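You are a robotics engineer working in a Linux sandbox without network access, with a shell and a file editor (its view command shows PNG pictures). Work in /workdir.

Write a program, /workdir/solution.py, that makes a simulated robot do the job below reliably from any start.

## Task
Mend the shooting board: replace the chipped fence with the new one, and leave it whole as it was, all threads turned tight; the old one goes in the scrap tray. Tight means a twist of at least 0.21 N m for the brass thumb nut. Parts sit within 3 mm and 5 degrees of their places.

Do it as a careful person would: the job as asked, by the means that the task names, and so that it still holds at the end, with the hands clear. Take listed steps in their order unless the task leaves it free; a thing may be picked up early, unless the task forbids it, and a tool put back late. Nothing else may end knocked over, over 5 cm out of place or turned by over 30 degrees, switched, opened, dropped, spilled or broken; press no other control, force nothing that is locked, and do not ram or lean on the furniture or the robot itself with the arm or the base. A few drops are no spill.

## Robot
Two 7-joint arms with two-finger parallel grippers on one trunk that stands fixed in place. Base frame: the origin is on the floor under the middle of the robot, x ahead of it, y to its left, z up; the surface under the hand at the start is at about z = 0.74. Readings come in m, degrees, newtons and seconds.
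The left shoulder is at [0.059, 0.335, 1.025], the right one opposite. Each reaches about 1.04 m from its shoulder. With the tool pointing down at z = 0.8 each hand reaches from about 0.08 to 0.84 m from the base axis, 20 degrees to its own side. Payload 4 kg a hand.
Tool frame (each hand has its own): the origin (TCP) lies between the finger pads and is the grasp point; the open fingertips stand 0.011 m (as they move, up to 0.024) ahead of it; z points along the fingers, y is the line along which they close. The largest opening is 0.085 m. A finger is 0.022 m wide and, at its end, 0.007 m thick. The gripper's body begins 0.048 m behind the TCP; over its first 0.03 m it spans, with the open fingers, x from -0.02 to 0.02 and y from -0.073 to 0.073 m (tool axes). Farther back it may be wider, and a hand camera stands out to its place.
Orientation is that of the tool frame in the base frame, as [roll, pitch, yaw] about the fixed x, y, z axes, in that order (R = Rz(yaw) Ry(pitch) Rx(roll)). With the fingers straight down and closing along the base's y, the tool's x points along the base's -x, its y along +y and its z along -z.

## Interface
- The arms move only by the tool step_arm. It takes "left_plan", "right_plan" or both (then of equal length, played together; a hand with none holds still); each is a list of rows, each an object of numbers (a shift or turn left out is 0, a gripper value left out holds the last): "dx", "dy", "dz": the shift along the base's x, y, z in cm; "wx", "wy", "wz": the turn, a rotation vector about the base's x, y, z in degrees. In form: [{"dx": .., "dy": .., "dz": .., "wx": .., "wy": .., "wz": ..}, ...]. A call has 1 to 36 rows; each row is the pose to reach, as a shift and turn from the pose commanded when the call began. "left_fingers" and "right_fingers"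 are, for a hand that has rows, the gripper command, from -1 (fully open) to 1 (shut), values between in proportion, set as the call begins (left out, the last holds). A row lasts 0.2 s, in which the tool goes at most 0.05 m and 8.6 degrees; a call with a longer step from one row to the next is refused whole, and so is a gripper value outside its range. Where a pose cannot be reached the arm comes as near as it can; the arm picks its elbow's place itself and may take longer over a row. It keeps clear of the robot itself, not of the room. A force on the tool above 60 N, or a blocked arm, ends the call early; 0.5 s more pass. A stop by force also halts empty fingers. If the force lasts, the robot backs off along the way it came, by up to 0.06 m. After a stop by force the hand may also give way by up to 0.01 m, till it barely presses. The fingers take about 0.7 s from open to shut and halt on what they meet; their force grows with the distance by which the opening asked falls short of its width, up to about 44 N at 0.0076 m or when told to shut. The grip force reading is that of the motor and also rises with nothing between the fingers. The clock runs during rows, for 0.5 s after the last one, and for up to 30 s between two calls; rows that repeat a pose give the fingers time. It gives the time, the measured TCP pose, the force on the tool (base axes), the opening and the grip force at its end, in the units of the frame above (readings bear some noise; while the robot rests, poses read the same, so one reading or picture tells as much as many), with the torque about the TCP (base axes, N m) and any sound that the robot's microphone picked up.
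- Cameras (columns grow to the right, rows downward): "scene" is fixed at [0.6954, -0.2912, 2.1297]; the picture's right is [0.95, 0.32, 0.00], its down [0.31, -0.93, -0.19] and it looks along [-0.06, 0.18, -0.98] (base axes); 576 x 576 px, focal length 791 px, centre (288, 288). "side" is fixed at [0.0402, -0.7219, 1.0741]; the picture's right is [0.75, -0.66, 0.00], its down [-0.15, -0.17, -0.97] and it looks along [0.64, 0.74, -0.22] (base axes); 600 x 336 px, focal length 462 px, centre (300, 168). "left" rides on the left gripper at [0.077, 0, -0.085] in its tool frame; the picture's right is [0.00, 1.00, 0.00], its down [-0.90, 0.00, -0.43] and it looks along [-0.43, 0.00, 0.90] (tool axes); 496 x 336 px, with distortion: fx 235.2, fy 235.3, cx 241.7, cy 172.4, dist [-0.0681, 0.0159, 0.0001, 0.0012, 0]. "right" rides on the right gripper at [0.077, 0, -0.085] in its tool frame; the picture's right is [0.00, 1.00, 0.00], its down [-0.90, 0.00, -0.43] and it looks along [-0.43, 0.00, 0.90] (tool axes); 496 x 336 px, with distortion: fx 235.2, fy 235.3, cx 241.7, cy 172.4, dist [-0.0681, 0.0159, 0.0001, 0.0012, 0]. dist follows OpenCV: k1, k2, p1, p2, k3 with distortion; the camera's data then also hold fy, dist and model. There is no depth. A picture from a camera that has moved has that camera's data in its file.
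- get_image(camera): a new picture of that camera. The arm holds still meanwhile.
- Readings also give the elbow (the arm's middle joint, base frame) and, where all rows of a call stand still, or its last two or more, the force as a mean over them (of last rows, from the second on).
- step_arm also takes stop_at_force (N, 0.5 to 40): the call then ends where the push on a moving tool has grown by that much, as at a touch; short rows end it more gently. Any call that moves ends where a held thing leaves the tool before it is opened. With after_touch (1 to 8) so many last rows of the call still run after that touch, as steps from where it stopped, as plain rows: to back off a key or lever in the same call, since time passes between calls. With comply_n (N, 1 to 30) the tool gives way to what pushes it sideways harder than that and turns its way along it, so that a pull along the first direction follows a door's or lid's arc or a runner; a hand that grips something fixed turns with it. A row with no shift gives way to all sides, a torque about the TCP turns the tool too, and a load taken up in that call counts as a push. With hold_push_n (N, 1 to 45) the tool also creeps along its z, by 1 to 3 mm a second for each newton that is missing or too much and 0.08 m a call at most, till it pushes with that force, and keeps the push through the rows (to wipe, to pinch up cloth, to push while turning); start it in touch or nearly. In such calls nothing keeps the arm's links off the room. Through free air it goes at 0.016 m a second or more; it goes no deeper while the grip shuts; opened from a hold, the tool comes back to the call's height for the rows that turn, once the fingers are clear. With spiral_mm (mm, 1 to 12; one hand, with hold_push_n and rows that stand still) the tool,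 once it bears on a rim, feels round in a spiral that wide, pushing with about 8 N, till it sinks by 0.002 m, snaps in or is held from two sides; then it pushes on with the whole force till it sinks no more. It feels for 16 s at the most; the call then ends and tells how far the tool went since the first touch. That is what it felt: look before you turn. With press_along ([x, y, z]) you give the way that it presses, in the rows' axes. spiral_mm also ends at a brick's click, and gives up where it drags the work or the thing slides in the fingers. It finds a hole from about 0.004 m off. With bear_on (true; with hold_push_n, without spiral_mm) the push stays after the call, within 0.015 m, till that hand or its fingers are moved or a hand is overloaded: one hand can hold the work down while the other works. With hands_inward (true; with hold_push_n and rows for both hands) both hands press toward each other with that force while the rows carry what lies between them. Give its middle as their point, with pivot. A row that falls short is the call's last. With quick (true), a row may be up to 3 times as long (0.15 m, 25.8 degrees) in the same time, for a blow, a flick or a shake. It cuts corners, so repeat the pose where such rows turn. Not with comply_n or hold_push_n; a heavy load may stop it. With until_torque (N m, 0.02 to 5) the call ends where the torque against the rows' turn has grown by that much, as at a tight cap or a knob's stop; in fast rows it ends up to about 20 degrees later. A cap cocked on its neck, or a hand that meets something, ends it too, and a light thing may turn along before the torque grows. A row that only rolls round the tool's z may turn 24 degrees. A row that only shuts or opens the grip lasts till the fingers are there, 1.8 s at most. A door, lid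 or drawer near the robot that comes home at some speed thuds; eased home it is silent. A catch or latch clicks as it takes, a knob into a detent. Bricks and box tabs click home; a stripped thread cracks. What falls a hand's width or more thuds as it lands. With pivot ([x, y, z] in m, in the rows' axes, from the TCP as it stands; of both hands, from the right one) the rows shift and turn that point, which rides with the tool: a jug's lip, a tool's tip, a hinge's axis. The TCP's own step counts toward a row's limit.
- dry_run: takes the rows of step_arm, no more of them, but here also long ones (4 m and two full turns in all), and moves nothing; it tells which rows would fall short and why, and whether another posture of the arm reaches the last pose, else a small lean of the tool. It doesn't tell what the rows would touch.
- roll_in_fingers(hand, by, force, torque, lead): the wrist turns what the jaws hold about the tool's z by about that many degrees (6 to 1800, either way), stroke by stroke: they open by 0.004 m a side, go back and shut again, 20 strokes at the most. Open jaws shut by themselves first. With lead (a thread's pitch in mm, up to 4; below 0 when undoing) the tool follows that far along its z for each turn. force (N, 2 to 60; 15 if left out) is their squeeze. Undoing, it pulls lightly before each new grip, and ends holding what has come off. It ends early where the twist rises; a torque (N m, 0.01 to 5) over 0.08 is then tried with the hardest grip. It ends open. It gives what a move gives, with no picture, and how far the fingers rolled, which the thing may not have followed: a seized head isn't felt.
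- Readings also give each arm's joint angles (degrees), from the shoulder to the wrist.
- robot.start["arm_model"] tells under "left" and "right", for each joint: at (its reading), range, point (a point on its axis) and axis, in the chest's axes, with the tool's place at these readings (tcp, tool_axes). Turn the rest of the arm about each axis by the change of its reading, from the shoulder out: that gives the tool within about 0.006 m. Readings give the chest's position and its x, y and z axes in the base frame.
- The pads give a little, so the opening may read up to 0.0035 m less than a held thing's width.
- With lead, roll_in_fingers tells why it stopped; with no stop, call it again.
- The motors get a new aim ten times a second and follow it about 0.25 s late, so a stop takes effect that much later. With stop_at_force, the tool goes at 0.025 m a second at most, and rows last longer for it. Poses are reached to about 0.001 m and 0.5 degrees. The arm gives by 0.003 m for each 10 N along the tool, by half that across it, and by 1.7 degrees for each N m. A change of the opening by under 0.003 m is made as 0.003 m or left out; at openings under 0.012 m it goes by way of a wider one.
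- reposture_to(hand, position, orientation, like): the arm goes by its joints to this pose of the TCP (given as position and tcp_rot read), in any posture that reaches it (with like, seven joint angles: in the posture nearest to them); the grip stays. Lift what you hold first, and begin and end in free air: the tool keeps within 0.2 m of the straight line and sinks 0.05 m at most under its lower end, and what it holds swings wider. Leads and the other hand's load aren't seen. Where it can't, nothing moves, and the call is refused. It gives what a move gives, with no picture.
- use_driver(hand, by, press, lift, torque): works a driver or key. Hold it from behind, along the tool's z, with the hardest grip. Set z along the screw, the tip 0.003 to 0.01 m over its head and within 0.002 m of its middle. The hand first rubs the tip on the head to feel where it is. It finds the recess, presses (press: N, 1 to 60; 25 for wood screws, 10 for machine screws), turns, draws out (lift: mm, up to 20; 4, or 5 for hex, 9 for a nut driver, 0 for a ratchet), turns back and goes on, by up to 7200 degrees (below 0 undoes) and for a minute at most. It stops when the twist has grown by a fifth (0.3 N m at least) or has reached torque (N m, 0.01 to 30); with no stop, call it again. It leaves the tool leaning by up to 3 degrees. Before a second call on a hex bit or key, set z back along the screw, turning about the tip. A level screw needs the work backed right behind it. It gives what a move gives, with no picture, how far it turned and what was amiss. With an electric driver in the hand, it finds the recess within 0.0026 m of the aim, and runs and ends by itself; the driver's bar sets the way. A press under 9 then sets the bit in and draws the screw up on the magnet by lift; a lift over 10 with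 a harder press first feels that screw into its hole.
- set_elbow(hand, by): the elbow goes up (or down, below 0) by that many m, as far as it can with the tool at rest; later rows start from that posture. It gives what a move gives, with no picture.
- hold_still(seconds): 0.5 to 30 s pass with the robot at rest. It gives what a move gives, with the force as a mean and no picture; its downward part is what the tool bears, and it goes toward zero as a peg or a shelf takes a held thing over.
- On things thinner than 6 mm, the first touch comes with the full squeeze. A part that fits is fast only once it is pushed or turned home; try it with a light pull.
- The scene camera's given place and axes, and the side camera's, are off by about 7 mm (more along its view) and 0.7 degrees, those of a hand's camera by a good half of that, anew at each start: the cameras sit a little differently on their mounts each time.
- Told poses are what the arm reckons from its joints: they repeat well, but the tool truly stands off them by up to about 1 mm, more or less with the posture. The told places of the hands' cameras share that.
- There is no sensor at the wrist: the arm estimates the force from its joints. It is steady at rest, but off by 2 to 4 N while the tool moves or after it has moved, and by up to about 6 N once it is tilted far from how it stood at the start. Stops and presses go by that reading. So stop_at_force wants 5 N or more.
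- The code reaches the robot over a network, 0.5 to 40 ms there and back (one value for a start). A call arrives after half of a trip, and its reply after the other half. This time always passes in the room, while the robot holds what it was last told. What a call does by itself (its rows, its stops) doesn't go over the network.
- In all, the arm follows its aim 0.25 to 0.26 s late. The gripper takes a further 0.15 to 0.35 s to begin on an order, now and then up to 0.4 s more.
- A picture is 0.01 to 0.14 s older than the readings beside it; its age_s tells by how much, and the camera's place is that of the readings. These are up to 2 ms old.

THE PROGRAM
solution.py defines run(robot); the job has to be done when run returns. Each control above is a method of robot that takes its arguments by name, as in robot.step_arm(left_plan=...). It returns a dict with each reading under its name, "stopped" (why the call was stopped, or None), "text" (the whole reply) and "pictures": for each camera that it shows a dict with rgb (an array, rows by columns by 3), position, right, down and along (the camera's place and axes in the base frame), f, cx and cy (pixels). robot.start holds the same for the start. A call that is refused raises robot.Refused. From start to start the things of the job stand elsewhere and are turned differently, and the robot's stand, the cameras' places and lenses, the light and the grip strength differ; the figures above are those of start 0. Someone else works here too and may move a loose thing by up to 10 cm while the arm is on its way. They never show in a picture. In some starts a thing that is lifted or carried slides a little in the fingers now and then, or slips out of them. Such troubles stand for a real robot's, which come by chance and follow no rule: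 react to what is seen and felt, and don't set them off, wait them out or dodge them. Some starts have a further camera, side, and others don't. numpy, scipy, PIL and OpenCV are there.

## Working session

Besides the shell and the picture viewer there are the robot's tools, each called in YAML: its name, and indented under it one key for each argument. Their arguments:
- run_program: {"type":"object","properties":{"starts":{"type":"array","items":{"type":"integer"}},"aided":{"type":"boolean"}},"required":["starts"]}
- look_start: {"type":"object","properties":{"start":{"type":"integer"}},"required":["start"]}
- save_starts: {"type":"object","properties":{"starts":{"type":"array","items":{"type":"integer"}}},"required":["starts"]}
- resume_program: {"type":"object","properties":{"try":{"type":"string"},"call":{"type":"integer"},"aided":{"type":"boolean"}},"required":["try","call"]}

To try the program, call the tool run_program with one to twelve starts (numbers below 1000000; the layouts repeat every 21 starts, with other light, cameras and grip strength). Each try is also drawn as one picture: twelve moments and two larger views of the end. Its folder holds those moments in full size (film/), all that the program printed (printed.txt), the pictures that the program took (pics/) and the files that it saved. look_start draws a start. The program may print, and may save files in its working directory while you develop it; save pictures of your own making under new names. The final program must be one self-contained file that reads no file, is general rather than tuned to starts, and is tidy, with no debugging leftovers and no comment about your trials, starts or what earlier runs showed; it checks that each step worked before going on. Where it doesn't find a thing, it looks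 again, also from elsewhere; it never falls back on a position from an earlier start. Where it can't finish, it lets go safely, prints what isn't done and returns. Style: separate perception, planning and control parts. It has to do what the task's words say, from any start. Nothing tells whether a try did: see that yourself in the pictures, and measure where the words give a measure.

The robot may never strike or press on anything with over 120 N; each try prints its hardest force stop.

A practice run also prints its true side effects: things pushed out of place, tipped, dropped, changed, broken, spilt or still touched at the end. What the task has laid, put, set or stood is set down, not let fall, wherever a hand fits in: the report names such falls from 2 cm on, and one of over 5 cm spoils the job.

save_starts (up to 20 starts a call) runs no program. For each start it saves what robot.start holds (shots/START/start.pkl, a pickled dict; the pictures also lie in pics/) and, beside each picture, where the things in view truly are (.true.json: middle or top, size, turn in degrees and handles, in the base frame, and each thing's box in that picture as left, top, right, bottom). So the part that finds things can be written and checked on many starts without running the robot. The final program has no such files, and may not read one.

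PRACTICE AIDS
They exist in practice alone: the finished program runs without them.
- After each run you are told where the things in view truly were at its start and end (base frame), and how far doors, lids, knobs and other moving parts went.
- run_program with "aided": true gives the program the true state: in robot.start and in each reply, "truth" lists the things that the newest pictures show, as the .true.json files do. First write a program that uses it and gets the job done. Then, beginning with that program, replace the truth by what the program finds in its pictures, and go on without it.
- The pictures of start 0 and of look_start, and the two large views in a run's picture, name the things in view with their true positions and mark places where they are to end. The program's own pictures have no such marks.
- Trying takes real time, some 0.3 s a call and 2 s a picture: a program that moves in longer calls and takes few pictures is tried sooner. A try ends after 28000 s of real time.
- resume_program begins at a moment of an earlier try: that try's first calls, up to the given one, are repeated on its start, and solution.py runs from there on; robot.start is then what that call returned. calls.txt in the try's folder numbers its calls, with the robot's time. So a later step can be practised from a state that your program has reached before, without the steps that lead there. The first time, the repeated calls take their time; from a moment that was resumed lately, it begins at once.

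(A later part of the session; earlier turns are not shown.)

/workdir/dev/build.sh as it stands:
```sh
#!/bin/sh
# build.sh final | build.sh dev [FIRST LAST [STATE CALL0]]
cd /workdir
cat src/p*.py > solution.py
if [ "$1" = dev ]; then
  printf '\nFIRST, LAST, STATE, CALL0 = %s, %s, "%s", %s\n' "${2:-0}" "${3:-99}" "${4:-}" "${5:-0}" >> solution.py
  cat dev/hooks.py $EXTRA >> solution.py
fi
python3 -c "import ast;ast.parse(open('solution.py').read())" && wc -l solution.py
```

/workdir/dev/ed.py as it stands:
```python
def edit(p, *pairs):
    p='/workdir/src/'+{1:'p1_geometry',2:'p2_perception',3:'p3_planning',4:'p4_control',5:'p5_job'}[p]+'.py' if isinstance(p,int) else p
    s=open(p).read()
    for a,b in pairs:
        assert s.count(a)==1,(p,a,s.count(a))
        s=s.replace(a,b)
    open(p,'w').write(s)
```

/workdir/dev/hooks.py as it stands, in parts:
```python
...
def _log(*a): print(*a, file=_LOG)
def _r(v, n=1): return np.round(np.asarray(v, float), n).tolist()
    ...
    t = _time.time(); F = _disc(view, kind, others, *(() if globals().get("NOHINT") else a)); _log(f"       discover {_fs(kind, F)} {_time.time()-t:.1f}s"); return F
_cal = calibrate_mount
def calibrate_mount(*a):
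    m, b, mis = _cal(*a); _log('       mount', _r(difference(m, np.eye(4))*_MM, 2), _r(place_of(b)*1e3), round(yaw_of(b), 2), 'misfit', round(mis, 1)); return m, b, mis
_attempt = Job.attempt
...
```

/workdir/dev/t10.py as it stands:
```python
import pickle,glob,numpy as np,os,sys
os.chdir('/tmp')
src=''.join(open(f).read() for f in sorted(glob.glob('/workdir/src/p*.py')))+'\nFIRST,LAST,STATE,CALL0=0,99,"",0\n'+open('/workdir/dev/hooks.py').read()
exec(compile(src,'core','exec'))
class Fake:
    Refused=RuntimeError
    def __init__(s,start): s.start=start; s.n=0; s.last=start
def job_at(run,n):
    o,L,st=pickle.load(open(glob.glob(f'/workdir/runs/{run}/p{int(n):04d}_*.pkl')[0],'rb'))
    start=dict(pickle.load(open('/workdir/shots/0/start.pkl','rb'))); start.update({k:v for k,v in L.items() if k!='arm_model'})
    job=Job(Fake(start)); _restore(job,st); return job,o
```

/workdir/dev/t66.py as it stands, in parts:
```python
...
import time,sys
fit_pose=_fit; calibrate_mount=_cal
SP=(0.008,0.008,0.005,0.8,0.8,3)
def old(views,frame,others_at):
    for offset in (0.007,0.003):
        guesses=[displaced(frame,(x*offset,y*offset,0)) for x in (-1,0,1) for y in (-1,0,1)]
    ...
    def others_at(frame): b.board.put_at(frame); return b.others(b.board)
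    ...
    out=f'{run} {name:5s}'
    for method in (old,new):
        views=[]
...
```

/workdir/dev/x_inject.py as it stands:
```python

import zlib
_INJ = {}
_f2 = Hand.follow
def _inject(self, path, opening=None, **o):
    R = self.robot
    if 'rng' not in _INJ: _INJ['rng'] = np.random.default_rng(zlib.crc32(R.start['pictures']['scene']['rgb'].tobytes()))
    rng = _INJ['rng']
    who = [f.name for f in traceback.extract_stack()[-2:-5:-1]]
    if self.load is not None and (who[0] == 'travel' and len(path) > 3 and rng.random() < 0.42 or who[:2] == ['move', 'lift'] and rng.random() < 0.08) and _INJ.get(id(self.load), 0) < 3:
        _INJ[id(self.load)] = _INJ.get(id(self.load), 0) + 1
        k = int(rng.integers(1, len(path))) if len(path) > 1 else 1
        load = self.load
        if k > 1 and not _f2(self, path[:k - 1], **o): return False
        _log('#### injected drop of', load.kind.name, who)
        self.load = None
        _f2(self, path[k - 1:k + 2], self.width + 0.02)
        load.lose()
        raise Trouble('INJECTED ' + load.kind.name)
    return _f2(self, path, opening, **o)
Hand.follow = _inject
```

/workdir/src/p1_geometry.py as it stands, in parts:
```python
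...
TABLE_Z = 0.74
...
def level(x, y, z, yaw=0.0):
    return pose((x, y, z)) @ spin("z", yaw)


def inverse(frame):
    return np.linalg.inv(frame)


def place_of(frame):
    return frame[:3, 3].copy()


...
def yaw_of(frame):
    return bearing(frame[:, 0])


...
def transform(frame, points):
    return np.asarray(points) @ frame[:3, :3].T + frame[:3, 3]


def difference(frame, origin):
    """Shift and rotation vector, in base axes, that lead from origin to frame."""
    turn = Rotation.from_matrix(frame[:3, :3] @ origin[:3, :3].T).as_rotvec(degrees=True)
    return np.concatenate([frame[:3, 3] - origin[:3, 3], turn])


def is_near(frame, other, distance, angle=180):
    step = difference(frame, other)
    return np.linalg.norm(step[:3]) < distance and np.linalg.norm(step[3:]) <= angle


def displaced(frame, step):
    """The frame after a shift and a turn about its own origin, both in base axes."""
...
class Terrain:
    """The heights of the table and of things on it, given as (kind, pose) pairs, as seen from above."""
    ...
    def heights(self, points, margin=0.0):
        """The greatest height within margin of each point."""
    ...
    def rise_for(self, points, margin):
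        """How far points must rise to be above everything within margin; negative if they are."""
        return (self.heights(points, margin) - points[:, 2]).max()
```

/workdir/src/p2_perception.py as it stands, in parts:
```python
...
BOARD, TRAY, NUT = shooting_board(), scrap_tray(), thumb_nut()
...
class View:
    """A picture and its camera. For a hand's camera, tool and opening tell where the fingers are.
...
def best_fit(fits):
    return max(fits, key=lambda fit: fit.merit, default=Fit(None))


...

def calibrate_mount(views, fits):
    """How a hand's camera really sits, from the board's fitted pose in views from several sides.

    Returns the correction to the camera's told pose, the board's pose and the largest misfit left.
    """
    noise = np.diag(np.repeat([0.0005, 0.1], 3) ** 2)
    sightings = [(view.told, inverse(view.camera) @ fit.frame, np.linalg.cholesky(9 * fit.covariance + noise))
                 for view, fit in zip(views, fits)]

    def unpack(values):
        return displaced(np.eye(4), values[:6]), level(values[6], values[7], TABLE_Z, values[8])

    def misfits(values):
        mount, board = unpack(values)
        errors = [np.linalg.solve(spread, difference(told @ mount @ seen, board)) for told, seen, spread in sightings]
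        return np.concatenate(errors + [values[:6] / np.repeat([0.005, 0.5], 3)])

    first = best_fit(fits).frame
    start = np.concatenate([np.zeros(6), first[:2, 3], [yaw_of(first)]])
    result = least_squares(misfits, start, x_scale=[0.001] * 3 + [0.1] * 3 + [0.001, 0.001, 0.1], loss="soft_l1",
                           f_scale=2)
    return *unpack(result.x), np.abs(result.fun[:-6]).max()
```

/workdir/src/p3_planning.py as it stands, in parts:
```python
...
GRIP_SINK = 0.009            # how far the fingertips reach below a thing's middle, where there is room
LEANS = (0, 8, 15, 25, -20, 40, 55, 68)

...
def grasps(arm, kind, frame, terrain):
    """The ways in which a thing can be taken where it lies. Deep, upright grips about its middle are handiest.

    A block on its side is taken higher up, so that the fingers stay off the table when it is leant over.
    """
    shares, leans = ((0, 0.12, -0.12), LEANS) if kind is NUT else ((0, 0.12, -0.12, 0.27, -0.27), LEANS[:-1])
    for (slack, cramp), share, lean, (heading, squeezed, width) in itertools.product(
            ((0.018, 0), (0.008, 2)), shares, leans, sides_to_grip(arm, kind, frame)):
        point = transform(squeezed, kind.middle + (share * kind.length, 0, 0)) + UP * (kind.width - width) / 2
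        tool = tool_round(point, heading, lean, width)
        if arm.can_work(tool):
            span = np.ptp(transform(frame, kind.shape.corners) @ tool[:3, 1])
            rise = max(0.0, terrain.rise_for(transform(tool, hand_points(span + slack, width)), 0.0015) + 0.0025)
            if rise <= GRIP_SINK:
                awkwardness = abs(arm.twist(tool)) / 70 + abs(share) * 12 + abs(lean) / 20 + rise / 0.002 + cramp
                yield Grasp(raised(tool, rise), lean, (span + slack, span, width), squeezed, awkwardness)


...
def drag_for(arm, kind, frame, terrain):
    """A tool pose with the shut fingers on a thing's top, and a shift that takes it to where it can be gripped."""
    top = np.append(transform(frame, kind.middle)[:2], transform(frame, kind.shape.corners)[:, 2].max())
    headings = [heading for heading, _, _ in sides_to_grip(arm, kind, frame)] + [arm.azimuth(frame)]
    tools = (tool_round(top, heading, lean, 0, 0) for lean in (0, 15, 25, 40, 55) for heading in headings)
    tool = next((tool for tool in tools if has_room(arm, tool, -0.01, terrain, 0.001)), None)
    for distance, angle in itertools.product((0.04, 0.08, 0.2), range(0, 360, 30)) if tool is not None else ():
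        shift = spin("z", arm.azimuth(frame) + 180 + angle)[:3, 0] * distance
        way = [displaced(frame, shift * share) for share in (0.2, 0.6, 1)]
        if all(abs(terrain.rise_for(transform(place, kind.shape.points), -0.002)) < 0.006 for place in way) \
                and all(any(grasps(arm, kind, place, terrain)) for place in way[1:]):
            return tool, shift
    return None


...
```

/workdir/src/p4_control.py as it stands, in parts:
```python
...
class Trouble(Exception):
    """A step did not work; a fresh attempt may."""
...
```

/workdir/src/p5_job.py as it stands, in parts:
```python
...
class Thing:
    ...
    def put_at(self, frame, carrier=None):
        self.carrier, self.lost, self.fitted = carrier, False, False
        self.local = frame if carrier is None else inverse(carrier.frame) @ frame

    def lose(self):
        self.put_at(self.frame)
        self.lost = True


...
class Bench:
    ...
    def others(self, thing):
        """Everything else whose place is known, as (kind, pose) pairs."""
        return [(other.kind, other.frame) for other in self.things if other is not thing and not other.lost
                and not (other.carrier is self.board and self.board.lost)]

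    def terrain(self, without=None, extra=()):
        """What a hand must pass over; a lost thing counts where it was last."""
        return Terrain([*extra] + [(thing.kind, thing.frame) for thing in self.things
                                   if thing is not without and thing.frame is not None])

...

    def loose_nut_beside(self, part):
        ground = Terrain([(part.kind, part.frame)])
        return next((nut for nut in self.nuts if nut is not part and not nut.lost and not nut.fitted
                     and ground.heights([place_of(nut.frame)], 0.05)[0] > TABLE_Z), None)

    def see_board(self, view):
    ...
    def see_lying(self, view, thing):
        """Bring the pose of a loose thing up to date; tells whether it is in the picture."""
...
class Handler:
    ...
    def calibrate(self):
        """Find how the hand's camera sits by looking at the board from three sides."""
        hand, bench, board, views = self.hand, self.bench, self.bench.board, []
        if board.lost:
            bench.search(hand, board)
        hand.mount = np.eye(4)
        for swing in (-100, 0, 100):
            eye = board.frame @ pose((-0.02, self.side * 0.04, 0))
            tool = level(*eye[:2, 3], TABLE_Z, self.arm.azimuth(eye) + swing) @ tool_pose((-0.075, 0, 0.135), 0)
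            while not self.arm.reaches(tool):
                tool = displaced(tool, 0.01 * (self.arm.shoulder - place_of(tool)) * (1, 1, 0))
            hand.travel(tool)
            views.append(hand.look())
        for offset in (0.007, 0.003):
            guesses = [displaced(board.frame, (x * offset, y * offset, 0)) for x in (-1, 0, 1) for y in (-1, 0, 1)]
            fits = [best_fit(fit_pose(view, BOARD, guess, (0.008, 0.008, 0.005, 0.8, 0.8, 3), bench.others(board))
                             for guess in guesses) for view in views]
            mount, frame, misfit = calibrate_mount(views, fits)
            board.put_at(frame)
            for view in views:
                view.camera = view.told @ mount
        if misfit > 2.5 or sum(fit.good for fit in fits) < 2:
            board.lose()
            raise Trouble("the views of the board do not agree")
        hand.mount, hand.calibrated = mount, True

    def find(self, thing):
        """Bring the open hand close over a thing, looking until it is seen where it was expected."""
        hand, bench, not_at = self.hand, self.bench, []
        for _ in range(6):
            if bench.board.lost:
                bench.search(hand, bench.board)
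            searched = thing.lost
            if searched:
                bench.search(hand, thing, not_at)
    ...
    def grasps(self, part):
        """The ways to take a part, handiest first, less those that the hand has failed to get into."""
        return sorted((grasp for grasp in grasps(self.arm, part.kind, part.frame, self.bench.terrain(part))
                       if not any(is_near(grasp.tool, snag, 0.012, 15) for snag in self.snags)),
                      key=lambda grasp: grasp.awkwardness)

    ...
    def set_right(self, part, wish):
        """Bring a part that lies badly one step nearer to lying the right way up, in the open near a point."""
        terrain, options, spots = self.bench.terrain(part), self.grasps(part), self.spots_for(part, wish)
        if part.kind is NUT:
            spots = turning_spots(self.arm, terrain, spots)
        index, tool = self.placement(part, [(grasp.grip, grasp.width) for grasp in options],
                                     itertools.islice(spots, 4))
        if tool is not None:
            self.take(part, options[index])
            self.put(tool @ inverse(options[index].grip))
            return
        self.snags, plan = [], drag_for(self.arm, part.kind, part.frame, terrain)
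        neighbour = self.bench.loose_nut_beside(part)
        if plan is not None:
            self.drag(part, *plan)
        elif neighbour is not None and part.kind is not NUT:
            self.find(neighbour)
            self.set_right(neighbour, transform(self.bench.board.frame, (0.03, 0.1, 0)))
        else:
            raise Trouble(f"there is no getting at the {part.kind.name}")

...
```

```bash
cd /workdir && awk '/#### injected drop of new/{c++} c>=1' runs/048_start119/log.txt | cut -c1-210 | sed 's/ F\[.*\] Tz[^ ]*//; s/ q\[.*\]//' | head -150
```

```text
#### injected drop of new fence ['travel', 'slide_on', 'fit_block']
 245 508s r _inject<travel<slide_on n3 p[691.1,-182.6,881.7] h-15 e[-0.2,-0.3,0.1,0.0,-0.0,-0.1] o58.1/0  
!!!! Trouble('INJECTED new fence')
 246 509s l _inject<travel<park n2 p[383.9,335.0,1035.0] h-0 e[-0.2,0.0,-0.5,0.2,-0.0,-0.2] o85.2/0  
 247 512s r _inject<travel<park n13 p[383.9,-334.1,1035.5] h-0 e[-0.2,0.2,0.0,-0.1,-0.1,-0.3] o85.2/0  
==== fit the new fence at call 247 t=512 real=633
 248 513s l _inject<travel<park n2 p[384.1,334.4,1035.1] h0 e[-0.0,-0.6,-0.4,-0.1,-0.2,0.1] o85.2/0  
 249 515s r _inject<travel<_overviews n10 p[691.4,-182.8,967.4] h14 e[0.1,0.3,-0.1,-0.2,0.3,0.2] o85.2/0  
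 250 PIC right new[689,-179,796]/-105/21 bar[719,-200,779]/-90/0 nut[677,-78,780]/-37/0 nut[749,-63,780]/-41/0 chi[695,197,758]/-90/0 board[690,-65,781]/-90/0 tray[695,197,756]/-90/0
       fit is_seen_at new fence s0.11 c0.08/0.21 m[719.7,-136.1,785.1] y0.1 t0 d[-0.6,-0.4,1.1,0.0,0.2,0.1]
       fit settled new fence s0.23 c0.99/0.44 m[686.1,-180.7,784.5] y166.5 t0 d[-0.5,-0.4,0.5,-0.0,-0.1,-0.8]
       discover new fence s0.97 c1.00/0.00 m[689.9,-179.8,795.4] y167.2 t21 5.3s
 251 522s r _inject<travel<find n5 p[689.9,-179.6,865.9] h-13 e[-0.0,0.2,-0.5,-0.1,-0.1,0.2] o64.1/0  
 252 PIC right new[689,-179,796]/-105/21 bar[719,-200,779]/-90/0 nut[677,-78,780]/-37/0 nut[749,-63,780]/-41/0 chi[695,197,758]/-90/0 board[690,-65,781]/-90/0 tray[695,197,756]/-90/0
       fit is_seen_at new fence s0.04 c0.08/0.07 m[720.3,-135.2,783.7] y-0.6 t0 d[0.0,0.5,-0.3,-0.0,0.3,-0.6]
       fit see_lying new fence s0.98 c1.00/0.00 m[690.1,-179.9,796.0] y167.2 t21 d[0.2,-0.1,0.6,-0.1,-0.2,0.0]
       fit settled new fence s0.10 c0.96/0.44 m[684.8,-180.0,785.6] y167.4 t0 d[0.2,-1.4,1.6,0.0,0.1,0.2]
 253 524s r _inject<travel<reach_down n2 p[689.8,-180.2,856.6] h-13 e[-0.3,-0.3,0.1,-0.1,-0.1,-0.1] o61.2/0  
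 254 526s r _inject<move<reach_down n10 p[690.3,-180.1,811.8] h-13 e[0.2,-0.2,-0.1,-0.1,-0.1,-0.1] o61.2/0  
 255 528s r _inject<set_fingers<grip n1 p[690.6,-179.7,814.9] h-13 e[0.5,0.2,3.0,-0.1,-0.3,-0.1] o41.3/40  
 256 529s r _inject<lift<take n1 p[690.6,-180.1,815.7] h-13 e[0.0,-0.4,0.8,-0.1,-0.1,-0.1] o40.8/38  
 257 532s r _inject<move<lift n13 p[690.3,-179.7,872.9] h-13 e[-0.3,0.0,-0.1,-0.0,-0.2,-0.1] o40.1/33  
 258 PIC right new[689,-180,853]/-103/10 bar[719,-201,779]/-89/0 nut[677,-78,780]/-37/0 nut[749,-63,780]/-41/0 chi[695,197,758]/-90/0 board[690,-65,781]/-90/0 tray[695,197,756]/-90/0
       fit see_load new fence s0.24 c0.92/0.00 m[690.2,-179.7,854.1] y167.9 t21 d[0.4,-0.1,0.1,-0.0,0.1,0.7]
!!!! Trouble('the new fence is held by its corners')
 259 534s l _inject<travel<park n2 p[384.6,335.3,1035.1] h0 e[0.5,0.3,-0.4,-0.1,-0.2,0.1] o85.2/0  
 260 534s r _inject<lift<empty n1 p[690.3,-179.7,872.6] h-13 e[0.0,0.0,-0.4,-0.0,-0.2,-0.1] o40.1/34  
 261 535s r _inject<move<lift n2 p[690.3,-179.7,872.6] h-13 e[0.0,0.0,-0.4,-0.0,-0.2,-0.1] o40.1/34  
 262 PIC right new[689,-180,852]/-103/10 bar[719,-201,779]/-89/0 nut[677,-78,780]/-37/0 nut[749,-63,780]/-41/0 chi[695,197,758]/-90/0 board[690,-65,781]/-90/0 tray[695,197,756]/-90/0
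       fit see_load new fence s0.52 c0.89/0.00 m[689.4,-182.5,854.2] y167.6 t20 d[-0.2,-0.2,0.5,-0.0,-0.3,-0.1]
 263 537s r _inject<move<lift n4 p[690.2,-179.8,883.1] h-13 e[-0.1,-0.1,0.1,-0.0,-0.2,-0.1] o40.1/34  
 264 PIC right new[689,-180,863]/-103/10 bar[719,-201,779]/-89/0 nut[677,-78,780]/-37/0 nut[749,-63,780]/-41/0 chi[695,197,758]/-90/0 board[690,-65,781]/-90/0 tray[695,197,756]/-90/0
       fit see_load new fence s0.52 c0.92/0.00 m[689.5,-182.4,864.6] y167.6 t20 d[-0.0,0.1,0.4,-0.0,-0.2,-0.1]
 265 539s r _inject<move<lift n4 p[690.4,-179.7,893.0] h-13 e[0.1,0.0,-0.0,-0.1,-0.3,-0.1] o40.1/34  
 266 PIC right new[689,-180,873]/-103/10 bar[719,-201,779]/-89/0 nut[677,-78,780]/-37/0 nut[749,-63,780]/-41/0 chi[695,197,758]/-90/0 board[690,-65,781]/-90/0 tray[695,197,756]/-90/0
       fit see_load new fence s0.50 c0.94/0.00 m[689.7,-182.3,874.5] y167.6 t20 d[-0.0,0.0,0.4,0.0,-0.2,-0.1]
 267 542s r _inject<travel<carry_over n4 p[690.5,-193.5,859.4] h-11 e[-0.0,-0.4,0.4,-0.0,0.0,-0.1] o40.1/34  
#### injected drop of new fence ['travel', 'carry_over', 'put']
 268 543s r _inject<travel<carry_over n3 p[690.7,-233.5,856.8] h-5 e[-0.5,-0.1,-0.5,0.2,-0.0,0.2] o58.1/0  
 269 546s r _inject<travel<park n15 p[383.8,-334.7,1035.8] h-0 e[-0.3,-0.4,0.3,-0.0,-0.2,-0.3] o84.7/0  
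==== fit the new fence at call 269 t=546 real=679
 270 547s l _inject<travel<park n2 p[384.6,335.3,1035.2] h0 e[0.5,0.3,-0.3,-0.1,-0.2,0.1] o85.2/0  
 271 550s r _inject<travel<_overviews n10 p[690.6,-234.1,967.0] h9 e[0.5,-0.0,-0.5,-0.1,0.3,0.0] o84.7/0  
 272 PIC right new[704,-161,784]/-89/0 bar[721,-201,779]/-89/0 nut[677,-78,780]/-37/0 nut[749,-63,780]/-41/0 chi[695,197,758]/-90/0 board[690,-65,781]/-90/0 tray[695,197,756]/-90/0
       fit is_seen_at new fence s0.27 c0.51/0.11 m[721.1,-139.7,783.5] y0.4 t0 d[0.8,-4.0,-0.5,0.1,0.2,0.4]
       fit settled new fence s0.96 c1.00/0.01 m[703.9,-162.0,784.4] y1.8 t0 d[0.0,-0.1,0.4,0.0,0.2,-0.1]
       discover new fence s0.96 c1.00/0.01 m[703.8,-161.9,784.0] y1.8 t0 0.9s
 273 552s r _inject<travel<find n5 p[703.5,-161.4,855.5] h2 e[-0.3,0.5,0.5,0.3,0.0,0.4] o64.1/0  
 274 PIC right new[704,-161,784]/-89/0 bar[721,-201,779]/-89/0 nut[677,-78,780]/-37/0 nut[749,-63,780]/-41/0 chi[695,197,758]/-90/0 board[690,-65,781]/-90/0 tray[695,197,756]/-90/0
       fit is_seen_at new fence s0.08 c0.50/0.53 m[720.3,-136.1,783.4] y-0.1 t0 d[0.1,-0.4,-0.6,0.0,-0.1,-0.1]
       fit see_lying new fence s1.00 c1.00/0.01 m[704.3,-162.2,784.3] y1.7 t0 d[0.4,-0.4,0.3,0.0,0.2,-0.1]
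       fit settled new fence s1.00 c1.00/0.01 m[704.3,-162.2,784.3] y1.7 t0 d[0.1,0.0,0.3,0.0,0.2,0.0]
 275 554s r _inject<set_fingers<drag n1 p[703.5,-161.6,855.5] h2 e[-0.2,0.0,0.2,0.1,0.0,-0.1] o0.0/34  
 276 555s r _inject<travel<drag n2 p[704.4,-162.9,836.4] h2 e[0.2,-0.7,0.2,-0.1,-0.3,0.2] o0.0/34  
 277 558s r _inject<move<touch_down n12 p[703.8,-162.3,819.9] h2 e[-0.4,0.1,-0.0,-0.1,-0.1,0.1] o0.0/33  stopped in row 9 (right hand): the force on the tool chang
 278 558s r _inject<ease_down<touch_down n1 p[703.8,-162.3,819.9] h2 e[-0.4,0.1,1.5,-0.1,-0.2,0.1] o0.0/32  
 279 559s r _inject<ease_down<touch_down n1 p[703.8,-162.3,819.9] h2 e[-0.4,0.1,3.0,-0.1,-0.1,0.1] o0.0/31  
 280 560s r _inject<move<drag n2 p[703.8,-162.3,819.9] h2 e[-0.4,0.1,2.0,-0.1,-0.1,0.1] o0.0/31  
 281 564s r _inject<move<drag n21 p[763.3,-146.1,819.9] h2 e[-18.2,-4.4,2.0,0.0,0.2,-0.3] o0.0/30  
 282 567s r _inject<move<drag n2 p[763.0,-147.1,846.8] h2 e[0.0,0.0,0.0,0.0,0.0,0.0] o0.0/33  
 283 568s r _inject<travel<find n3 p[763.0,-147.1,847.2] h2 e[0.0,0.0,0.4,0.0,0.0,0.0] o63.6/0  
!!!! FellShort('the right hand did not get to where it was sent')
 284 569s l _inject<travel<park n2 p[384.3,335.4,1035.3] h0 e[0.2,0.4,-0.2,-0.1,-0.2,0.1] o85.2/0  
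 285 573s r _inject<travel<park n15 p[384.3,-334.1,1036.2] h-0 e[0.2,0.2,0.7,0.1,-0.2,-0.0] o85.2/0  
 286 574s r _inject<move<unwind n2 p[384.8,-333.9,1036.0] h-0 e[0.6,0.3,0.5,0.0,0.0,-0.0] o85.2/0  
 287 REPOSTURE time: 576.6 left_position: [0.3843, 0.3354, 1.0353] left_tcp_rot: [179.9, 14.8, 0.1] left_force: [-0.5, 0.3, 0.0] left_ft_torque: [-0.03, -0.13, -0.05 [-0.3, 14.7, 0.7, 93.4, 0.0, 87.0, 1.1]
==== fit the new fence at call 287 t=577 real=717
 288 578s l _inject<travel<park n2 p[384.3,335.4,1035.3] h0 e[0.2,0.4,-0.2,-0.1,-0.2,0.1] o85.2/0  
 289 581s r _inject<travel<find n13 p[771.3,-141.7,854.6] h2 e[-0.2,0.1,0.3,-0.1,-0.3,-0.1] o64.3/0  
 290 PIC right new[724,-158,784]/-89/0 bar[727,-201,779]/-88/0 nut[681,-78,780]/-36/0 nut[752,-62,780]/-40/0 chi[695,197,758]/-90/0 board[693,-65,781]/-89/0 tray[695,197,756]/-90/0
       fit is_seen_at new fence s0.07 c0.50/0.45 m[720.2,-138.0,783.8] y0.3 t0 d[0.1,-2.3,-0.2,0.0,-0.3,0.3]
       fit see_lying new fence s0.22 c0.31/0.33 m[783.4,-141.7,783.7] y1.5 t0 d[2.0,-0.2,-0.3,0.0,0.0,-0.3]
       fit settled new fence s0.21 c0.31/0.33 m[783.8,-141.8,784.2] y1.5 t0 d[0.3,-0.1,0.2,-0.0,-0.0,0.1]
       fit settled new fence s0.98 c1.00/0.00 m[724.5,-159.5,783.9] y1.5 t0 d[-0.1,-0.1,-0.1,0.1,0.2,0.0]
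       discover new fence s0.98 c1.00/0.00 m[724.6,-159.5,784.0] y1.5 t0 0.8s
 291 583s r _inject<travel<find n4 p[724.7,-159.3,855.6] h2 e[0.1,0.2,0.6,0.1,-0.2,0.1] o64.3/0  
 292 PIC right new[724,-158,784]/-89/0 bar[727,-201,779]/-88/0 nut[681,-78,780]/-36/0 nut[752,-62,780]/-40/0 chi[695,197,758]/-90/0 board[693,-65,781]/-89/0 tray[695,197,756]/-90/0
       fit is_seen_at new fence s0.04 c0.54/0.52 m[721.1,-134.1,783.6] y-0.4 t0 d[0.8,1.6,-0.4,-0.0,0.2,-0.3]
       fit see_lying new fence s1.00 c1.00/0.01 m[724.6,-158.9,784.2] y1.5 t0 d[-0.0,0.6,0.2,-0.0,0.2,-0.0]
       fit settled new fence s1.00 c1.00/0.01 m[724.6,-158.9,784.2] y1.5 t0 d[0.0,-0.0,0.2,-0.0,0.2,-0.0]
 293 585s r _inject<set_fingers<drag n1 p[724.6,-159.3,854.9] h2 e[-0.0,0.1,-0.4,0.0,0.0,0.1] o0.0/30  
 294 586s r _inject<travel<drag n2 p[724.0,-158.8,836.2] h2 e[-0.5,0.1,-0.0,0.1,-0.1,0.1] o0.0/30  
 295 589s r _inject<move<touch_down n12 p[724.0,-158.7,819.8] h1 e[-0.4,0.2,0.1,-0.0,-0.1,-0.4] o0.0/31  stopped in row 9 (right hand): the force on the tool change
 296 590s r _inject<ease_down<touch_down n1 p[724.0,-158.7,819.8] h1 e[-0.4,0.2,1.6,-0.0,-0.1,-0.4] o0.0/31  
 297 590s r _inject<ease_down<touch_down n1 p[724.0,-158.7,819.8] h1 e[-0.4,0.2,3.1,-0.0,-0.1,-0.4] o0.0/31  
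 298 591s r _inject<move<drag n2 p[724.0,-158.8,819.8] h1 e[-0.4,0.1,2.0,0.1,0.0,-0.3] o0.0/31  
 299 594s r _inject<move<drag n12 p[734.4,-120.3,817.8] h1 e[-0.4,-0.0,0.0,-0.1,0.2,-0.2] o0.0/30  
 300 595s r _inject<move<drag n2 p[735.4,-120.5,848.8] h1 e[0.6,-0.2,1.0,-0.0,0.1,-0.2] o0.0/29  
 301 596s r _inject<travel<find n3 p[725.4,-120.6,854.7] h1 e[0.4,-0.1,0.4,-0.2,0.1,-0.3] o64.3/0  
 302 PIC right new[724,-158,784]/-89/0 bar[727,-201,779]/-88/0 nut[681,-78,780]/-36/0 nut[752,-62,780]/-40/0 chi[695,197,758]/-90/0 board[693,-65,781]/-89/0 tray[695,197,756]/-90/0
       fit is_seen_at new fence s0.23 c0.49/0.41 m[721.8,-136.6,784.0] y0.2 t0 d[1.4,-0.9,0.0,0.0,0.3,0.2]
       fit see_lying new fence s0.38 c0.01/0.34 m[738.6,-120.6,785.0] y1.4 t0 d[3.7,-0.3,1.0,-0.0,-0.0,-0.1]
       fit settled new fence s0.38 c0.01/0.33 m[738.8,-120.6,785.0] y1.4 t0 d[0.4,-0.0,1.0,-0.0,0.0,-0.0]
       fit settled new fence s0.98 c1.00/0.00 m[725.1,-159.0,784.1] y1.4 t0 d[0.0,-0.1,0.1,0.2,0.2,0.0]
       discover new fence s0.98 c1.00/0.00 m[725.1,-159.0,784.0] y1.4 t0 0.8s
 303 598s r _inject<travel<find n2 p[724.3,-159.1,854.8] h1 e[-0.8,-0.1,-0.2,-0.1,0.1,-0.2] o64.3/0  
 304 PIC right new[724,-158,784]/-89/0 bar[727,-201,779]/-88/0 nut[681,-78,780]/-36/0 nut[752,-62,780]/-40/0 chi[695,197,758]/-90/0 board[693,-65,781]/-89/0 tray[695,197,756]/-90/0
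       fit is_seen_at new fence s0.08 c0.54/0.56 m[720.7,-134.8,782.1] y0.4 t1 d[0.7,0.9,-1.9,0.0,-0.8,0.4]
       fit see_lying new fence s1.00 c1.00/0.01 m[725.2,-158.9,784.5] y1.4 t0 d[0.1,0.1,0.5,-0.0,0.1,0.0]
       fit settled new fence s1.00 c1.00/0.01 m[725.2,-158.9,784.5] y1.4 t0 d[0.2,-0.0,0.5,-0.0,0.1,-0.0]
 305 600s r _inject<set_fingers<drag n1 p[724.4,-158.9,855.0] h1 e[-0.3,0.1,0.1,-0.2,0.0,-0.1] o0.0/33  
 306 601s r _inject<travel<drag n2 p[725.4,-158.6,836.8] h1 e[0.4,0.3,0.6,-0.2,0.1,-0.2] o0.0/33  
 307 604s r _inject<move<touch_down n12 p[725.3,-158.4,820.0] h1 e[0.2,0.4,-0.0,-0.2,0.1,-0.1] o0.0/33  stopped in row 9 (right hand): the force on the tool changed 
 308 604s r _inject<ease_down<touch_down n1 p[725.4,-158.3,820.0] h1 e[0.3,0.5,1.5,-0.1,-0.0,-0.1] o0.0/31  
 309 605s r _inject<ease_down<touch_down n1 p[725.4,-158.3,820.0] h1 e[0.3,0.5,3.0,-0.1,-0.0,-0.1] o0.0/31  
 310 606s r _inject<move<drag n2 p[725.4,-158.3,820.0] h1 e[0.3,0.5,2.0,-0.1,-0.0,-0.1] o0.0/31  
 311 609s r _inject<move<drag n11 p[735.9,-120.4,817.9] h1 e[0.3,-0.2,-0.1,0.0,-0.0,-0.0] o0.0/33  
 312 610s r _inject<move<drag n2 p[735.8,-120.5,848.5] h1 e[0.2,-0.3,0.5,0.1,-0.1,-0.0] o0.0/33  
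 313 611s r _inject<travel<find n3 p[725.9,-120.6,854.4] h2 e[0.3,-0.1,0.1,0.0,-0.2,0.3] o64.1/0  
 314 PIC right new[724,-158,784]/-89/0 bar[727,-201,779]/-88/0 nut[681,-78,780]/-36/0 nut[752,-62,780]/-40/0 chi[695,197,758]/-90/0 board[693,-65,781]/-89/0 tray[695,197,756]/-90/0
       fit is_seen_at new fence s0.15 c0.49/0.40 m[722.4,-136.2,782.7] y0.5 t0 d[2.1,-0.5,-1.3,0.0,-0.0,0.6]
       fit see_lying new fence s0.31 c0.00/0.34 m[736.9,-120.3,788.1] y1.3 t0 d[1.4,-0.0,4.1,-0.0,0.1,-0.0]
       fit settled new fence s0.26 c0.01/0.34 m[735.6,-120.5,786.3] y1.3 t0 d[-0.0,-0.3,2.3,0.0,0.2,-0.0]
       fit settled new fence s0.98 c1.00/0.00 m[725.5,-159.0,784.3] y1.3 t0 d[0.1,0.0,0.3,0.1,0.3,0.0]
       discover new fence s0.98 c1.00/0.00 m[725.4,-159.0,784.0] y1.3 t0 1.2s
 315 613s r _inject<travel<find n3 p[725.6,-158.9,854.5] h1 e[0.2,0.1,-0.5,0.1,0.0,-0.0] o64.1/0  
 316 PIC right new[724,-158,784]/-89/0 bar[727,-201,779]/-88/0 nut[681,-78,780]/-36/0 nut[752,-62,780]/-40/0 chi[695,197,758]/-90/0 board[693,-65,781]/-89/0 tray[695,197,756]/-90/0
       fit is_seen_at new fence s0.09 c0.48/0.55 m[720.5,-135.7,785.2] y-0.9 t0 d[0.2,0.0,1.2,0.0,0.2,-0.8]
       fit see_lying new fence s1.00 c0.99/0.01 m[725.2,-158.7,784.3] y1.3 t0 d[-0.3,0.3,0.3,0.0,0.1,0.0]
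       fit settled new fence s1.00 c0.99/0.01 m[725.2,-158.7,784.3] y1.3 t0 d[0.1,0.0,0.3,0.0,0.1,-0.0]
 317 615s r _inject<set_fingers<drag n1 p[725.6,-158.8,854.6] h1 e[0.1,0.2,-0.2,0.0,0.0,-0.0] o0.0/21  
 318 616s r _inject<travel<drag n2 p[725.3,-159.0,836.1] h1 e[0.3,-0.3,-0.1,0.1,0.0,-0.0] o0.0/22  
 319 619s r _inject<move<touch_down n12 p[725.4,-159.1,819.9] h1 e[0.3,-0.3,0.0,0.1,0.0,-0.0] o0.0/22  stopped in row 9 (right hand): the force on the tool changed b
 320 619s r _inject<ease_down<touch_down n1 p[725.6,-159.1,819.9] h1 e[0.5,-0.3,1.5,0.1,0.0,-0.0] o0.0/31  
 321 620s r _inject<ease_down<touch_down n1 p[725.5,-159.1,819.9] h1 e[0.4,-0.3,3.0,0.1,0.0,-0.0] o0.0/30  
 322 621s r _inject<move<drag n2 p[725.6,-159.1,819.9] h1 e[0.5,-0.3,2.0,0.1,0.0,-0.0] o0.0/30  
 323 624s r _inject<move<drag n12 p[735.9,-119.9,817.5] h1 e[0.4,0.3,-0.4,0.1,0.0,-0.0] o0.0/22  
 324 625s r _inject<move<drag n2 p[735.3,-120.8,848.6] h1 e[-0.2,-0.6,0.7,0.1,0.0,-0.0] o0.0/22  
 325 626s r _inject<travel<find n3 p[725.4,-120.8,854.8] h1 e[-0.2,-0.5,0.5,0.2,0.0,-0.1] o64.3/0  
 326 PIC right new[725,-157,784]/-89/0 bar[727,-201,779]/-88/0 nut[681,-78,780]/-36/0 nut[752,-62,780]/-40/0 chi[695,197,758]/-90/0 board[693,-65,781]/-89/0 tray[695,197,756]/-90/0
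       fit is_seen_at new fence s0.28 c0.50/0.43 m[721.8,-137.3,781.7] y0.7 t0 d[1.6,-1.6,-2.3,0.1,-0.5,0.7]
       fit see_lying new fence s0.18 c0.01/0.34 m[734.5,-120.6,784.7] y1.3 t0 d[-0.9,-0.5,0.7,0.0,0.0,-0.0]
       fit settled new fence s0.21 c0.01/0.34 m[734.5,-120.6,784.7] y1.3 t0 d[0.2,-0.0,0.7,0.0,0.0,0.0]
       fit settled new fence s0.97 c1.00/0.00 m[725.5,-158.9,784.1] y1.3 t0 d[0.0,-0.0,0.1,0.1,0.1,-0.0]
       discover new fence s0.97 c1.00/0.00 m[725.4,-158.9,784.0] y1.3 t0 0.8s
 327 628s r _inject<travel<find n3 p[725.5,-158.8,854.5] h1 e[0.1,0.1,-0.5,0.0,-0.2,-0.0] o64.3/0  
 328 PIC right new[725,-157,784]/-89/0 bar[727,-201,779]/-88/0 nut[681,-78,780]/-36/0 nut[752,-62,780]/-40/0 chi[695,197,758]/-90/0 board[693,-65,781]/-89/0 tray[695,197,756]/-90/0
       fit is_seen_at new fence s0.19 c0.50/0.51 m[721.5,-134.4,782.1] y-0.1 t0 d[1.3,1.3,-1.9,0.0,-0.3,-0.0]
       fit see_lying new fence s1.00 c1.00/0.01 m[725.3,-158.8,784.2] y1.3 t0 d[-0.2,0.1,0.2,0.0,0.1,-0.0]
       fit settled new fence s1.00 c1.00/0.01 m[725.3,-158.8,784.2] y1.3 t0 d[0.1,0.0,0.2,0.0,0.1,-0.0]
 329 630s r _inject<set_fingers<drag n1 p[725.5,-158.9,854.4] h1 e[0.0,-0.1,-0.4,0.0,-0.1,-0.0] o0.0/29  
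 330 631s r _inject<travel<drag n2 p[725.0,-159.0,836.0] h1 e[-0.2,-0.2,-0.2,-0.1,-0.0,-0.1] o0.0/28  
 331 633s r _inject<move<touch_down n12 p[725.0,-158.7,820.0] h1 e[-0.1,0.1,0.0,-0.1,-0.0,-0.0] o0.0/31  stopped in row 9 (right hand): the force on the tool change
 332 634s r _inject<ease_down<touch_down n1 p[725.2,-158.6,820.0] h1 e[0.1,0.2,1.5,0.0,0.0,-0.0] o0.0/31  
 333 635s r _inject<ease_down<touch_down n1 p[725.2,-158.6,820.0] h1 e[0.1,0.2,3.0,0.0,-0.1,-0.0] o0.0/31  
 334 636s r _inject<move<drag n2 p[725.2,-158.6,820.0] h1 e[0.1,0.2,2.0,0.0,0.0,-0.0] o0.0/30  
 335 639s r _inject<move<drag n12 p[735.3,-119.8,817.1] h1 e[-0.3,0.4,-0.9,-0.1,-0.0,0.1] o0.0/29  
 336 640s r _inject<move<drag n2 p[735.6,-120.1,848.4] h1 e[0.0,0.1,0.4,0.0,-0.1,-0.0] o0.0/28  
 337 641s r _inject<travel<find n3 p[725.9,-120.2,854.2] h1 e[0.1,0.2,-0.1,-0.0,0.4,-0.1] o64.1/0  
 338 PIC right new[725,-157,784]/-89/0 bar[727,-201,779]/-88/0 nut[681,-78,780]/-36/0 nut[752,-62,780]/-40/0 chi[695,197,758]/-90/0 board[693,-65,781]/-89/0 tray[695,197,756]/-90/0
```

```bash
cd /workdir && python3 - <<'E'
exec(open('/workdir/dev/ed.py').read())
edit(3,
('''            if rise <= GRIP_SINK:
''','''            if rise <= GRIP_SINK + max(0.0, kind.height - kind.middle[2] - LEAST_HOLD):
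'''),
('''LEANS = (0, 8''','''LEAST_HOLD = 0.007           # how far at least they reach below the top of a tall thing
LEANS = (0, 8'''),
('''        way = [displaced(frame, shift * share) for share in (0.2, 0.6, 1)]
        if all(abs(terrain.rise_for(transform(place, kind.shape.points), -0.002)) < 0.006 for place in way) \\
                and all(any(grasps(arm, kind, place, terrain)) for place in way[1:]):
''','''        way = [displaced(frame, shift * share) for share in np.arange(0.006, distance, 0.003) / distance]
        if all(abs(terrain.rise_for(transform(place, kind.shape.points), -0.002)) < 0.006 for place in way) \\
                and all(any(grasps(arm, kind, displaced(frame, shift * share), terrain)) for share in (0.6, 1)):
'''))
edit(5,
('''    def loose_nut_beside(self, part):
        ground = Terrain([(part.kind, part.frame)])
        return next((nut for nut in self.nuts if nut is not part and not nut.lost and not nut.fitted
                     and ground.heights([place_of(nut.frame)], 0.05)[0] > TABLE_Z), None)
''','''    def smaller_part_beside(self, part):
        """A smaller loose part that lies close enough to keep the fingers off this one; None if there is none."""
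        ground = Terrain([(part.kind, part.frame)])
        loose = (other for other in (*self.nuts, self.bar) if not other.lost and not other.fitted)
        return next((other for other in loose if other.kind.length < part.kind.length
                     and ground.heights(transform(other.frame, other.kind.shape.points), 0.035).max() > TABLE_Z), None)
'''),
('self.bench.loose_nut_beside(part)','self.bench.smaller_part_beside(part)'),
('elif neighbour is not None and part.kind is not NUT:','elif neighbour is not None:'))
E
cat > dev/t67.py <<'E'
exec(open('/workdir/dev/t10.py').read())
import sys,time
for n in sys.argv[2:]:
    job,o=job_at(sys.argv[1],n); b=job.bench; H=job.right; h=H.hand
    view=View(o['pictures']['right'],h.mount,h.frame,h.opening,h.table_tone)
    b.see_lying(view,b.new)
    for part in (b.new,b.bar):
        t=time.time(); G=H.grasps(part)
        print(n,part.kind.name,np.round(place_of(part.frame)*1e3),len(G),[(round(g.awkwardness,1),g.lean,np.round(place_of(g.grip)*1e3,1).tolist()) for g in G[:3]])
        p=drag_for(H.arm,part.kind,part.frame,b.terrain(part)); nb=b.smaller_part_beside(part)
        print('  drag',p and np.round(p[1]*1e3),nb and nb.kind.name,round(time.time()-t,1))
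E
python3 dev/t67.py 048_start119 274 292 328
```

```text
274 new fence [ 704. -162.  772.] 26 [(np.float64(7.2), 0, [0.0, -0.0, 39.9]), (np.float64(7.6), 8, [-2.2, 0.0, 41.2]), (np.float64(7.9), 15, [-4.1, -0.0, 41.9])]
  drag None clamping bar 0.3
274 clamping bar [ 720. -201.  772.] 0 []
  drag [-13. -38.   0.] None 0.8
292 new fence [ 724. -159.  772.] 26 [(np.float64(5.7), 0, [0.0, 0.0, 36.8]), (np.float64(6.1), 8, [-2.2, 0.0, 38.2]), (np.float64(6.5), 15, [-4.1, 0.0, 39.0])]
  drag [-39. -10.   0.] clamping bar 0.3
292 clamping bar [ 720. -201.  772.] 0 []
  drag [-30. -26.   0.] None 0.6
328 new fence [ 725. -159.  772.] 26 [(np.float64(5.7), 0, [-0.0, 0.0, 36.8]), (np.float64(6.1), 8, [-2.2, 0.0, 38.2]), (np.float64(6.5), 15, [-4.1, 0.0, 39.0])]
  drag [-39. -10.   0.] clamping bar 0.2
328 clamping bar [ 720. -201.  772.] 0 []
  drag [-30. -26.   0.] None 0.5
```

```bash
cat /tmp/bash_jobs.1000/b1ad9c5801a2/stdout; cd /workdir; cat out/cal0.txt out/cal1.txt | head -3
```

```text
142
048_start130 right |   1.1 0.26  0.0 mis0.5 1.00/0.97/0.98 n0 1s |   1.1 0.26  0.0 mis0.5 1.00/0.97/0.98 n0 8s  
048_start120 right |  26.8 1.67 16.0 mis10.6 0.47/0.86/0.75 n0 1s |   0.6 0.16  0.1 mis0.4 1.00/0.96/0.96 n0 8s  
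048_start116 right |   1.1 0.35  0.2 mis0.5 1.00/0.95/0.95 n0 1s |   1.1 0.35  0.2 mis0.5 1.00/0.95/0.95 n0 8s  
045_start136 right |   3.8 0.94  0.8 mis3.7 0.84/0.95/0.97 n0 1s |   0.6 0.14  0.1 mis0.6 1.00/0.95/0.97 n0 8s  
033_start79 left  |   0.7 0.27  0.3 mis1.0 0.99/0.98/0.25 n0 1s |   1.5 0.41  0.4 mis1.5 0.99/0.98/0.25 n0 9s  
033_start75 left  |   2.2 0.45  0.9 mis0.4 0.91/0.97/0.33 n0 2s |   2.2 0.45  0.9 mis0.4 0.91/0.97/0.33 n0 10s  
048_start121 left  |   0.2 0.13  0.2 mis0.4 0.85/0.96/0.33 n0 1s |   1.7 0.32  0.8 mis0.8 0.90/0.96/0.35 n0 9s  
048_start131 right |   0.4mm 0.16 b 0.1 mis0.6 1.00/0.99/0.97 n0 1s |   0.4mm 0.16 b 0.1 mis0.6 1.00/0.99/0.97 n0 7s  
048_start130 right |   1.1mm 0.26 b 0.0 mis0.5 1.00/0.97/0.98 n0 1s |   1.1mm 0.26 b 0.0 mis0.5 1.00/0.97/0.98 n0 8s  
048_start121 right |   0.5mm 0.25 b 0.2 mis0.4 1.00/0.97/0.99 n0 1s |   0.5mm 0.25 b 0.2 mis0.4 1.00/0.97/0.99 n0 8s  
```

```bash
cd /workdir && python3 - <<'E'
exec(open('/workdir/dev/ed.py').read())
s=open('src/p2_perception.py').read()
a=s.index('def calibrate_mount')
s=s[:a]+'''def board_readings(view, guess, others, offsets):
    """The best few different fits of the board, from a guess shifted by these offsets along each axis."""
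    fits = [fit_pose(view, BOARD, displaced(guess, np.array(shift)), (0.008, 0.008, 0.005, 0.8, 0.8, 3), others)
            for shift in itertools.product(offsets, repeat=3)]
    readings = []
    while fits and len(readings) < 3:
        readings.append(best_fit(fits))
        fits = [fit for fit in fits if not is_near(fit.frame, readings[-1].frame, 0.004)]
    return readings


class Calibration:
    """The correction to a hand camera's told pose, and the board's pose, that best explain (view, fit) pairs."""

    def __init__(self, readings):
        noise = np.diag(np.repeat([0.0005, 0.1], 3) ** 2)
        sightings = [(view.told, inverse(view.camera) @ fit.frame, np.linalg.cholesky(9 * fit.covariance + noise))
                     for view, fit in readings]

        def unpack(values):
            return displaced(np.eye(4), values[:6]), level(values[6], values[7], TABLE_Z, values[8])

        def misfits(values):
            mount, board = unpack(values)
            errors = [np.linalg.solve(spread, difference(told @ mount @ seen, board))
                      for told, seen, spread in sightings]
            return np.concatenate(errors + [values[:6] / np.repeat([0.005, 0.5], 3)])

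        fits = [fit for _, fit in readings]
        first = best_fit(fits).frame
        result = least_squares(misfits, [0] * 6 + [*first[:2, 3], yaw_of(first)], loss="soft_l1", f_scale=2,
                               x_scale=[0.001] * 3 + [0.1] * 3 + [0.001, 0.001, 0.1])
        self.mount, self.board = unpack(result.x)
        self.misfit = np.abs(result.fun[:-6]).max()
        self.good = self.misfit < 2.5 and sum(fit.good for fit in fits) >= 2
        self.merit = sum(fit.merit for fit in fits) - 0.1 * self.misfit


def calibrate_camera(views, guess, others):
    """How a hand's camera really sits, from views of the board, roughly at guess, from several sides.

    Any one view may be misread, so the likely readings of each two views are tried against them all.
    """
    def refined(trial, offsets=(0.0,)):
        moved = [(kind, trial.board @ inverse(guess) @ frame) for kind, frame in others]
        for view in views:
            view.camera = view.told @ trial.mount
        return Calibration([(view, board_readings(view, trial.board, moved, offsets)[0]) for view in views])

    readings = [[(view, fit) for fit in board_readings(view, guess, others, (-0.008, 0, 0.008))] for view in views]
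    trials = [Calibration(pair) for two in itertools.combinations(readings, 2) for pair in itertools.product(*two)]
    best = max((refined(refined(trial)) for trial in trials), key=lambda trial: trial.merit)
    return refined(best, (-0.003, 0, 0.003))
'''
open('src/p2_perception.py','w').write(s)
s=open('src/p5_job.py').read()
a=s.index('        for offset in (0.007, 0.003):'); b=s.index('    def find(self, thing):')
s=s[:a]+'''        calibration = calibrate_camera(views, board.frame, bench.others(board))
        if not calibration.good:
            board.lose()
            raise Trouble("the views of the board do not agree")
        board.put_at(calibration.board)
        hand.mount, hand.calibrated = calibration.mount, True

'''+s[b:]
open('src/p5_job.py','w').write(s)
edit('/workdir/dev/hooks.py',("""_cal = calibrate_mount
def calibrate_mount(*a):
    m, b, mis = _cal(*a); _log('       mount', _r(difference(m, np.eye(4))*_MM, 2), _r(place_of(b)*1e3), round(yaw_of(b), 2), 'misfit', round(mis, 1)); return m, b, mis""","""_cal = calibrate_camera
def calibrate_camera(*a):
    c = _cal(*a); _log('       mount', _r(difference(c.mount, np.eye(4))*_MM, 2), _r(place_of(c.board)*1e3), round(yaw_of(c.board), 2), 'misfit', round(c.misfit, 1)); return c"""))
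s=open('dev/t66.py').read()
a=s.index('fit_pose=_fit'); b=s.index('REF=')
s=s[:a]+'''fit_pose=_fit
def new(views,guess,others_at):
    c=_cal(views,guess,others_at(guess)); return c.mount,c.board,c.misfit,[],int(c.good)
'''+s[b:].replace('(old,new)','(new,)')
open('dev/t68.py','w').write(s)
E
export OMP_NUM_THREADS=1 OPENBLAS_NUM_THREADS=1
(python3 dev/t68.py 0 2 1.0 > out/cal0.txt 2>&1 &) ; timeout 570 python3 dev/t68.py 1 2 1.0 > out/cal1.txt 2>&1; sleep 5;  cat out/cal0.txt out/cal1.txt | wc -l; cat out/cal0.txt out/cal1.txt | sed 's/mm//g' | awk '{ if ($4+0>1 || $0 !~ / n1 /) print }' | cut -c1-200
```

```text
119
033_start79 left  |   1.4 0.36 b 0.5 mis1.5  n1 10s  
033_start75 left  |   2.2 0.41 b 0.9 mis0.3  n1 10s  
045_start140 left  |   1.3 0.24 b 0.6 mis0.8  n1 11s  
```

```bash
cd /workdir && pkill -f t68.py; cp -r src old/src_050 && EXTRA=dev/x_inject.py dev/build.sh dev && df -h /workdir | tail -1
```

```text
1951 solution.py
/dev/vda        252G   14G   68G  17% /
```

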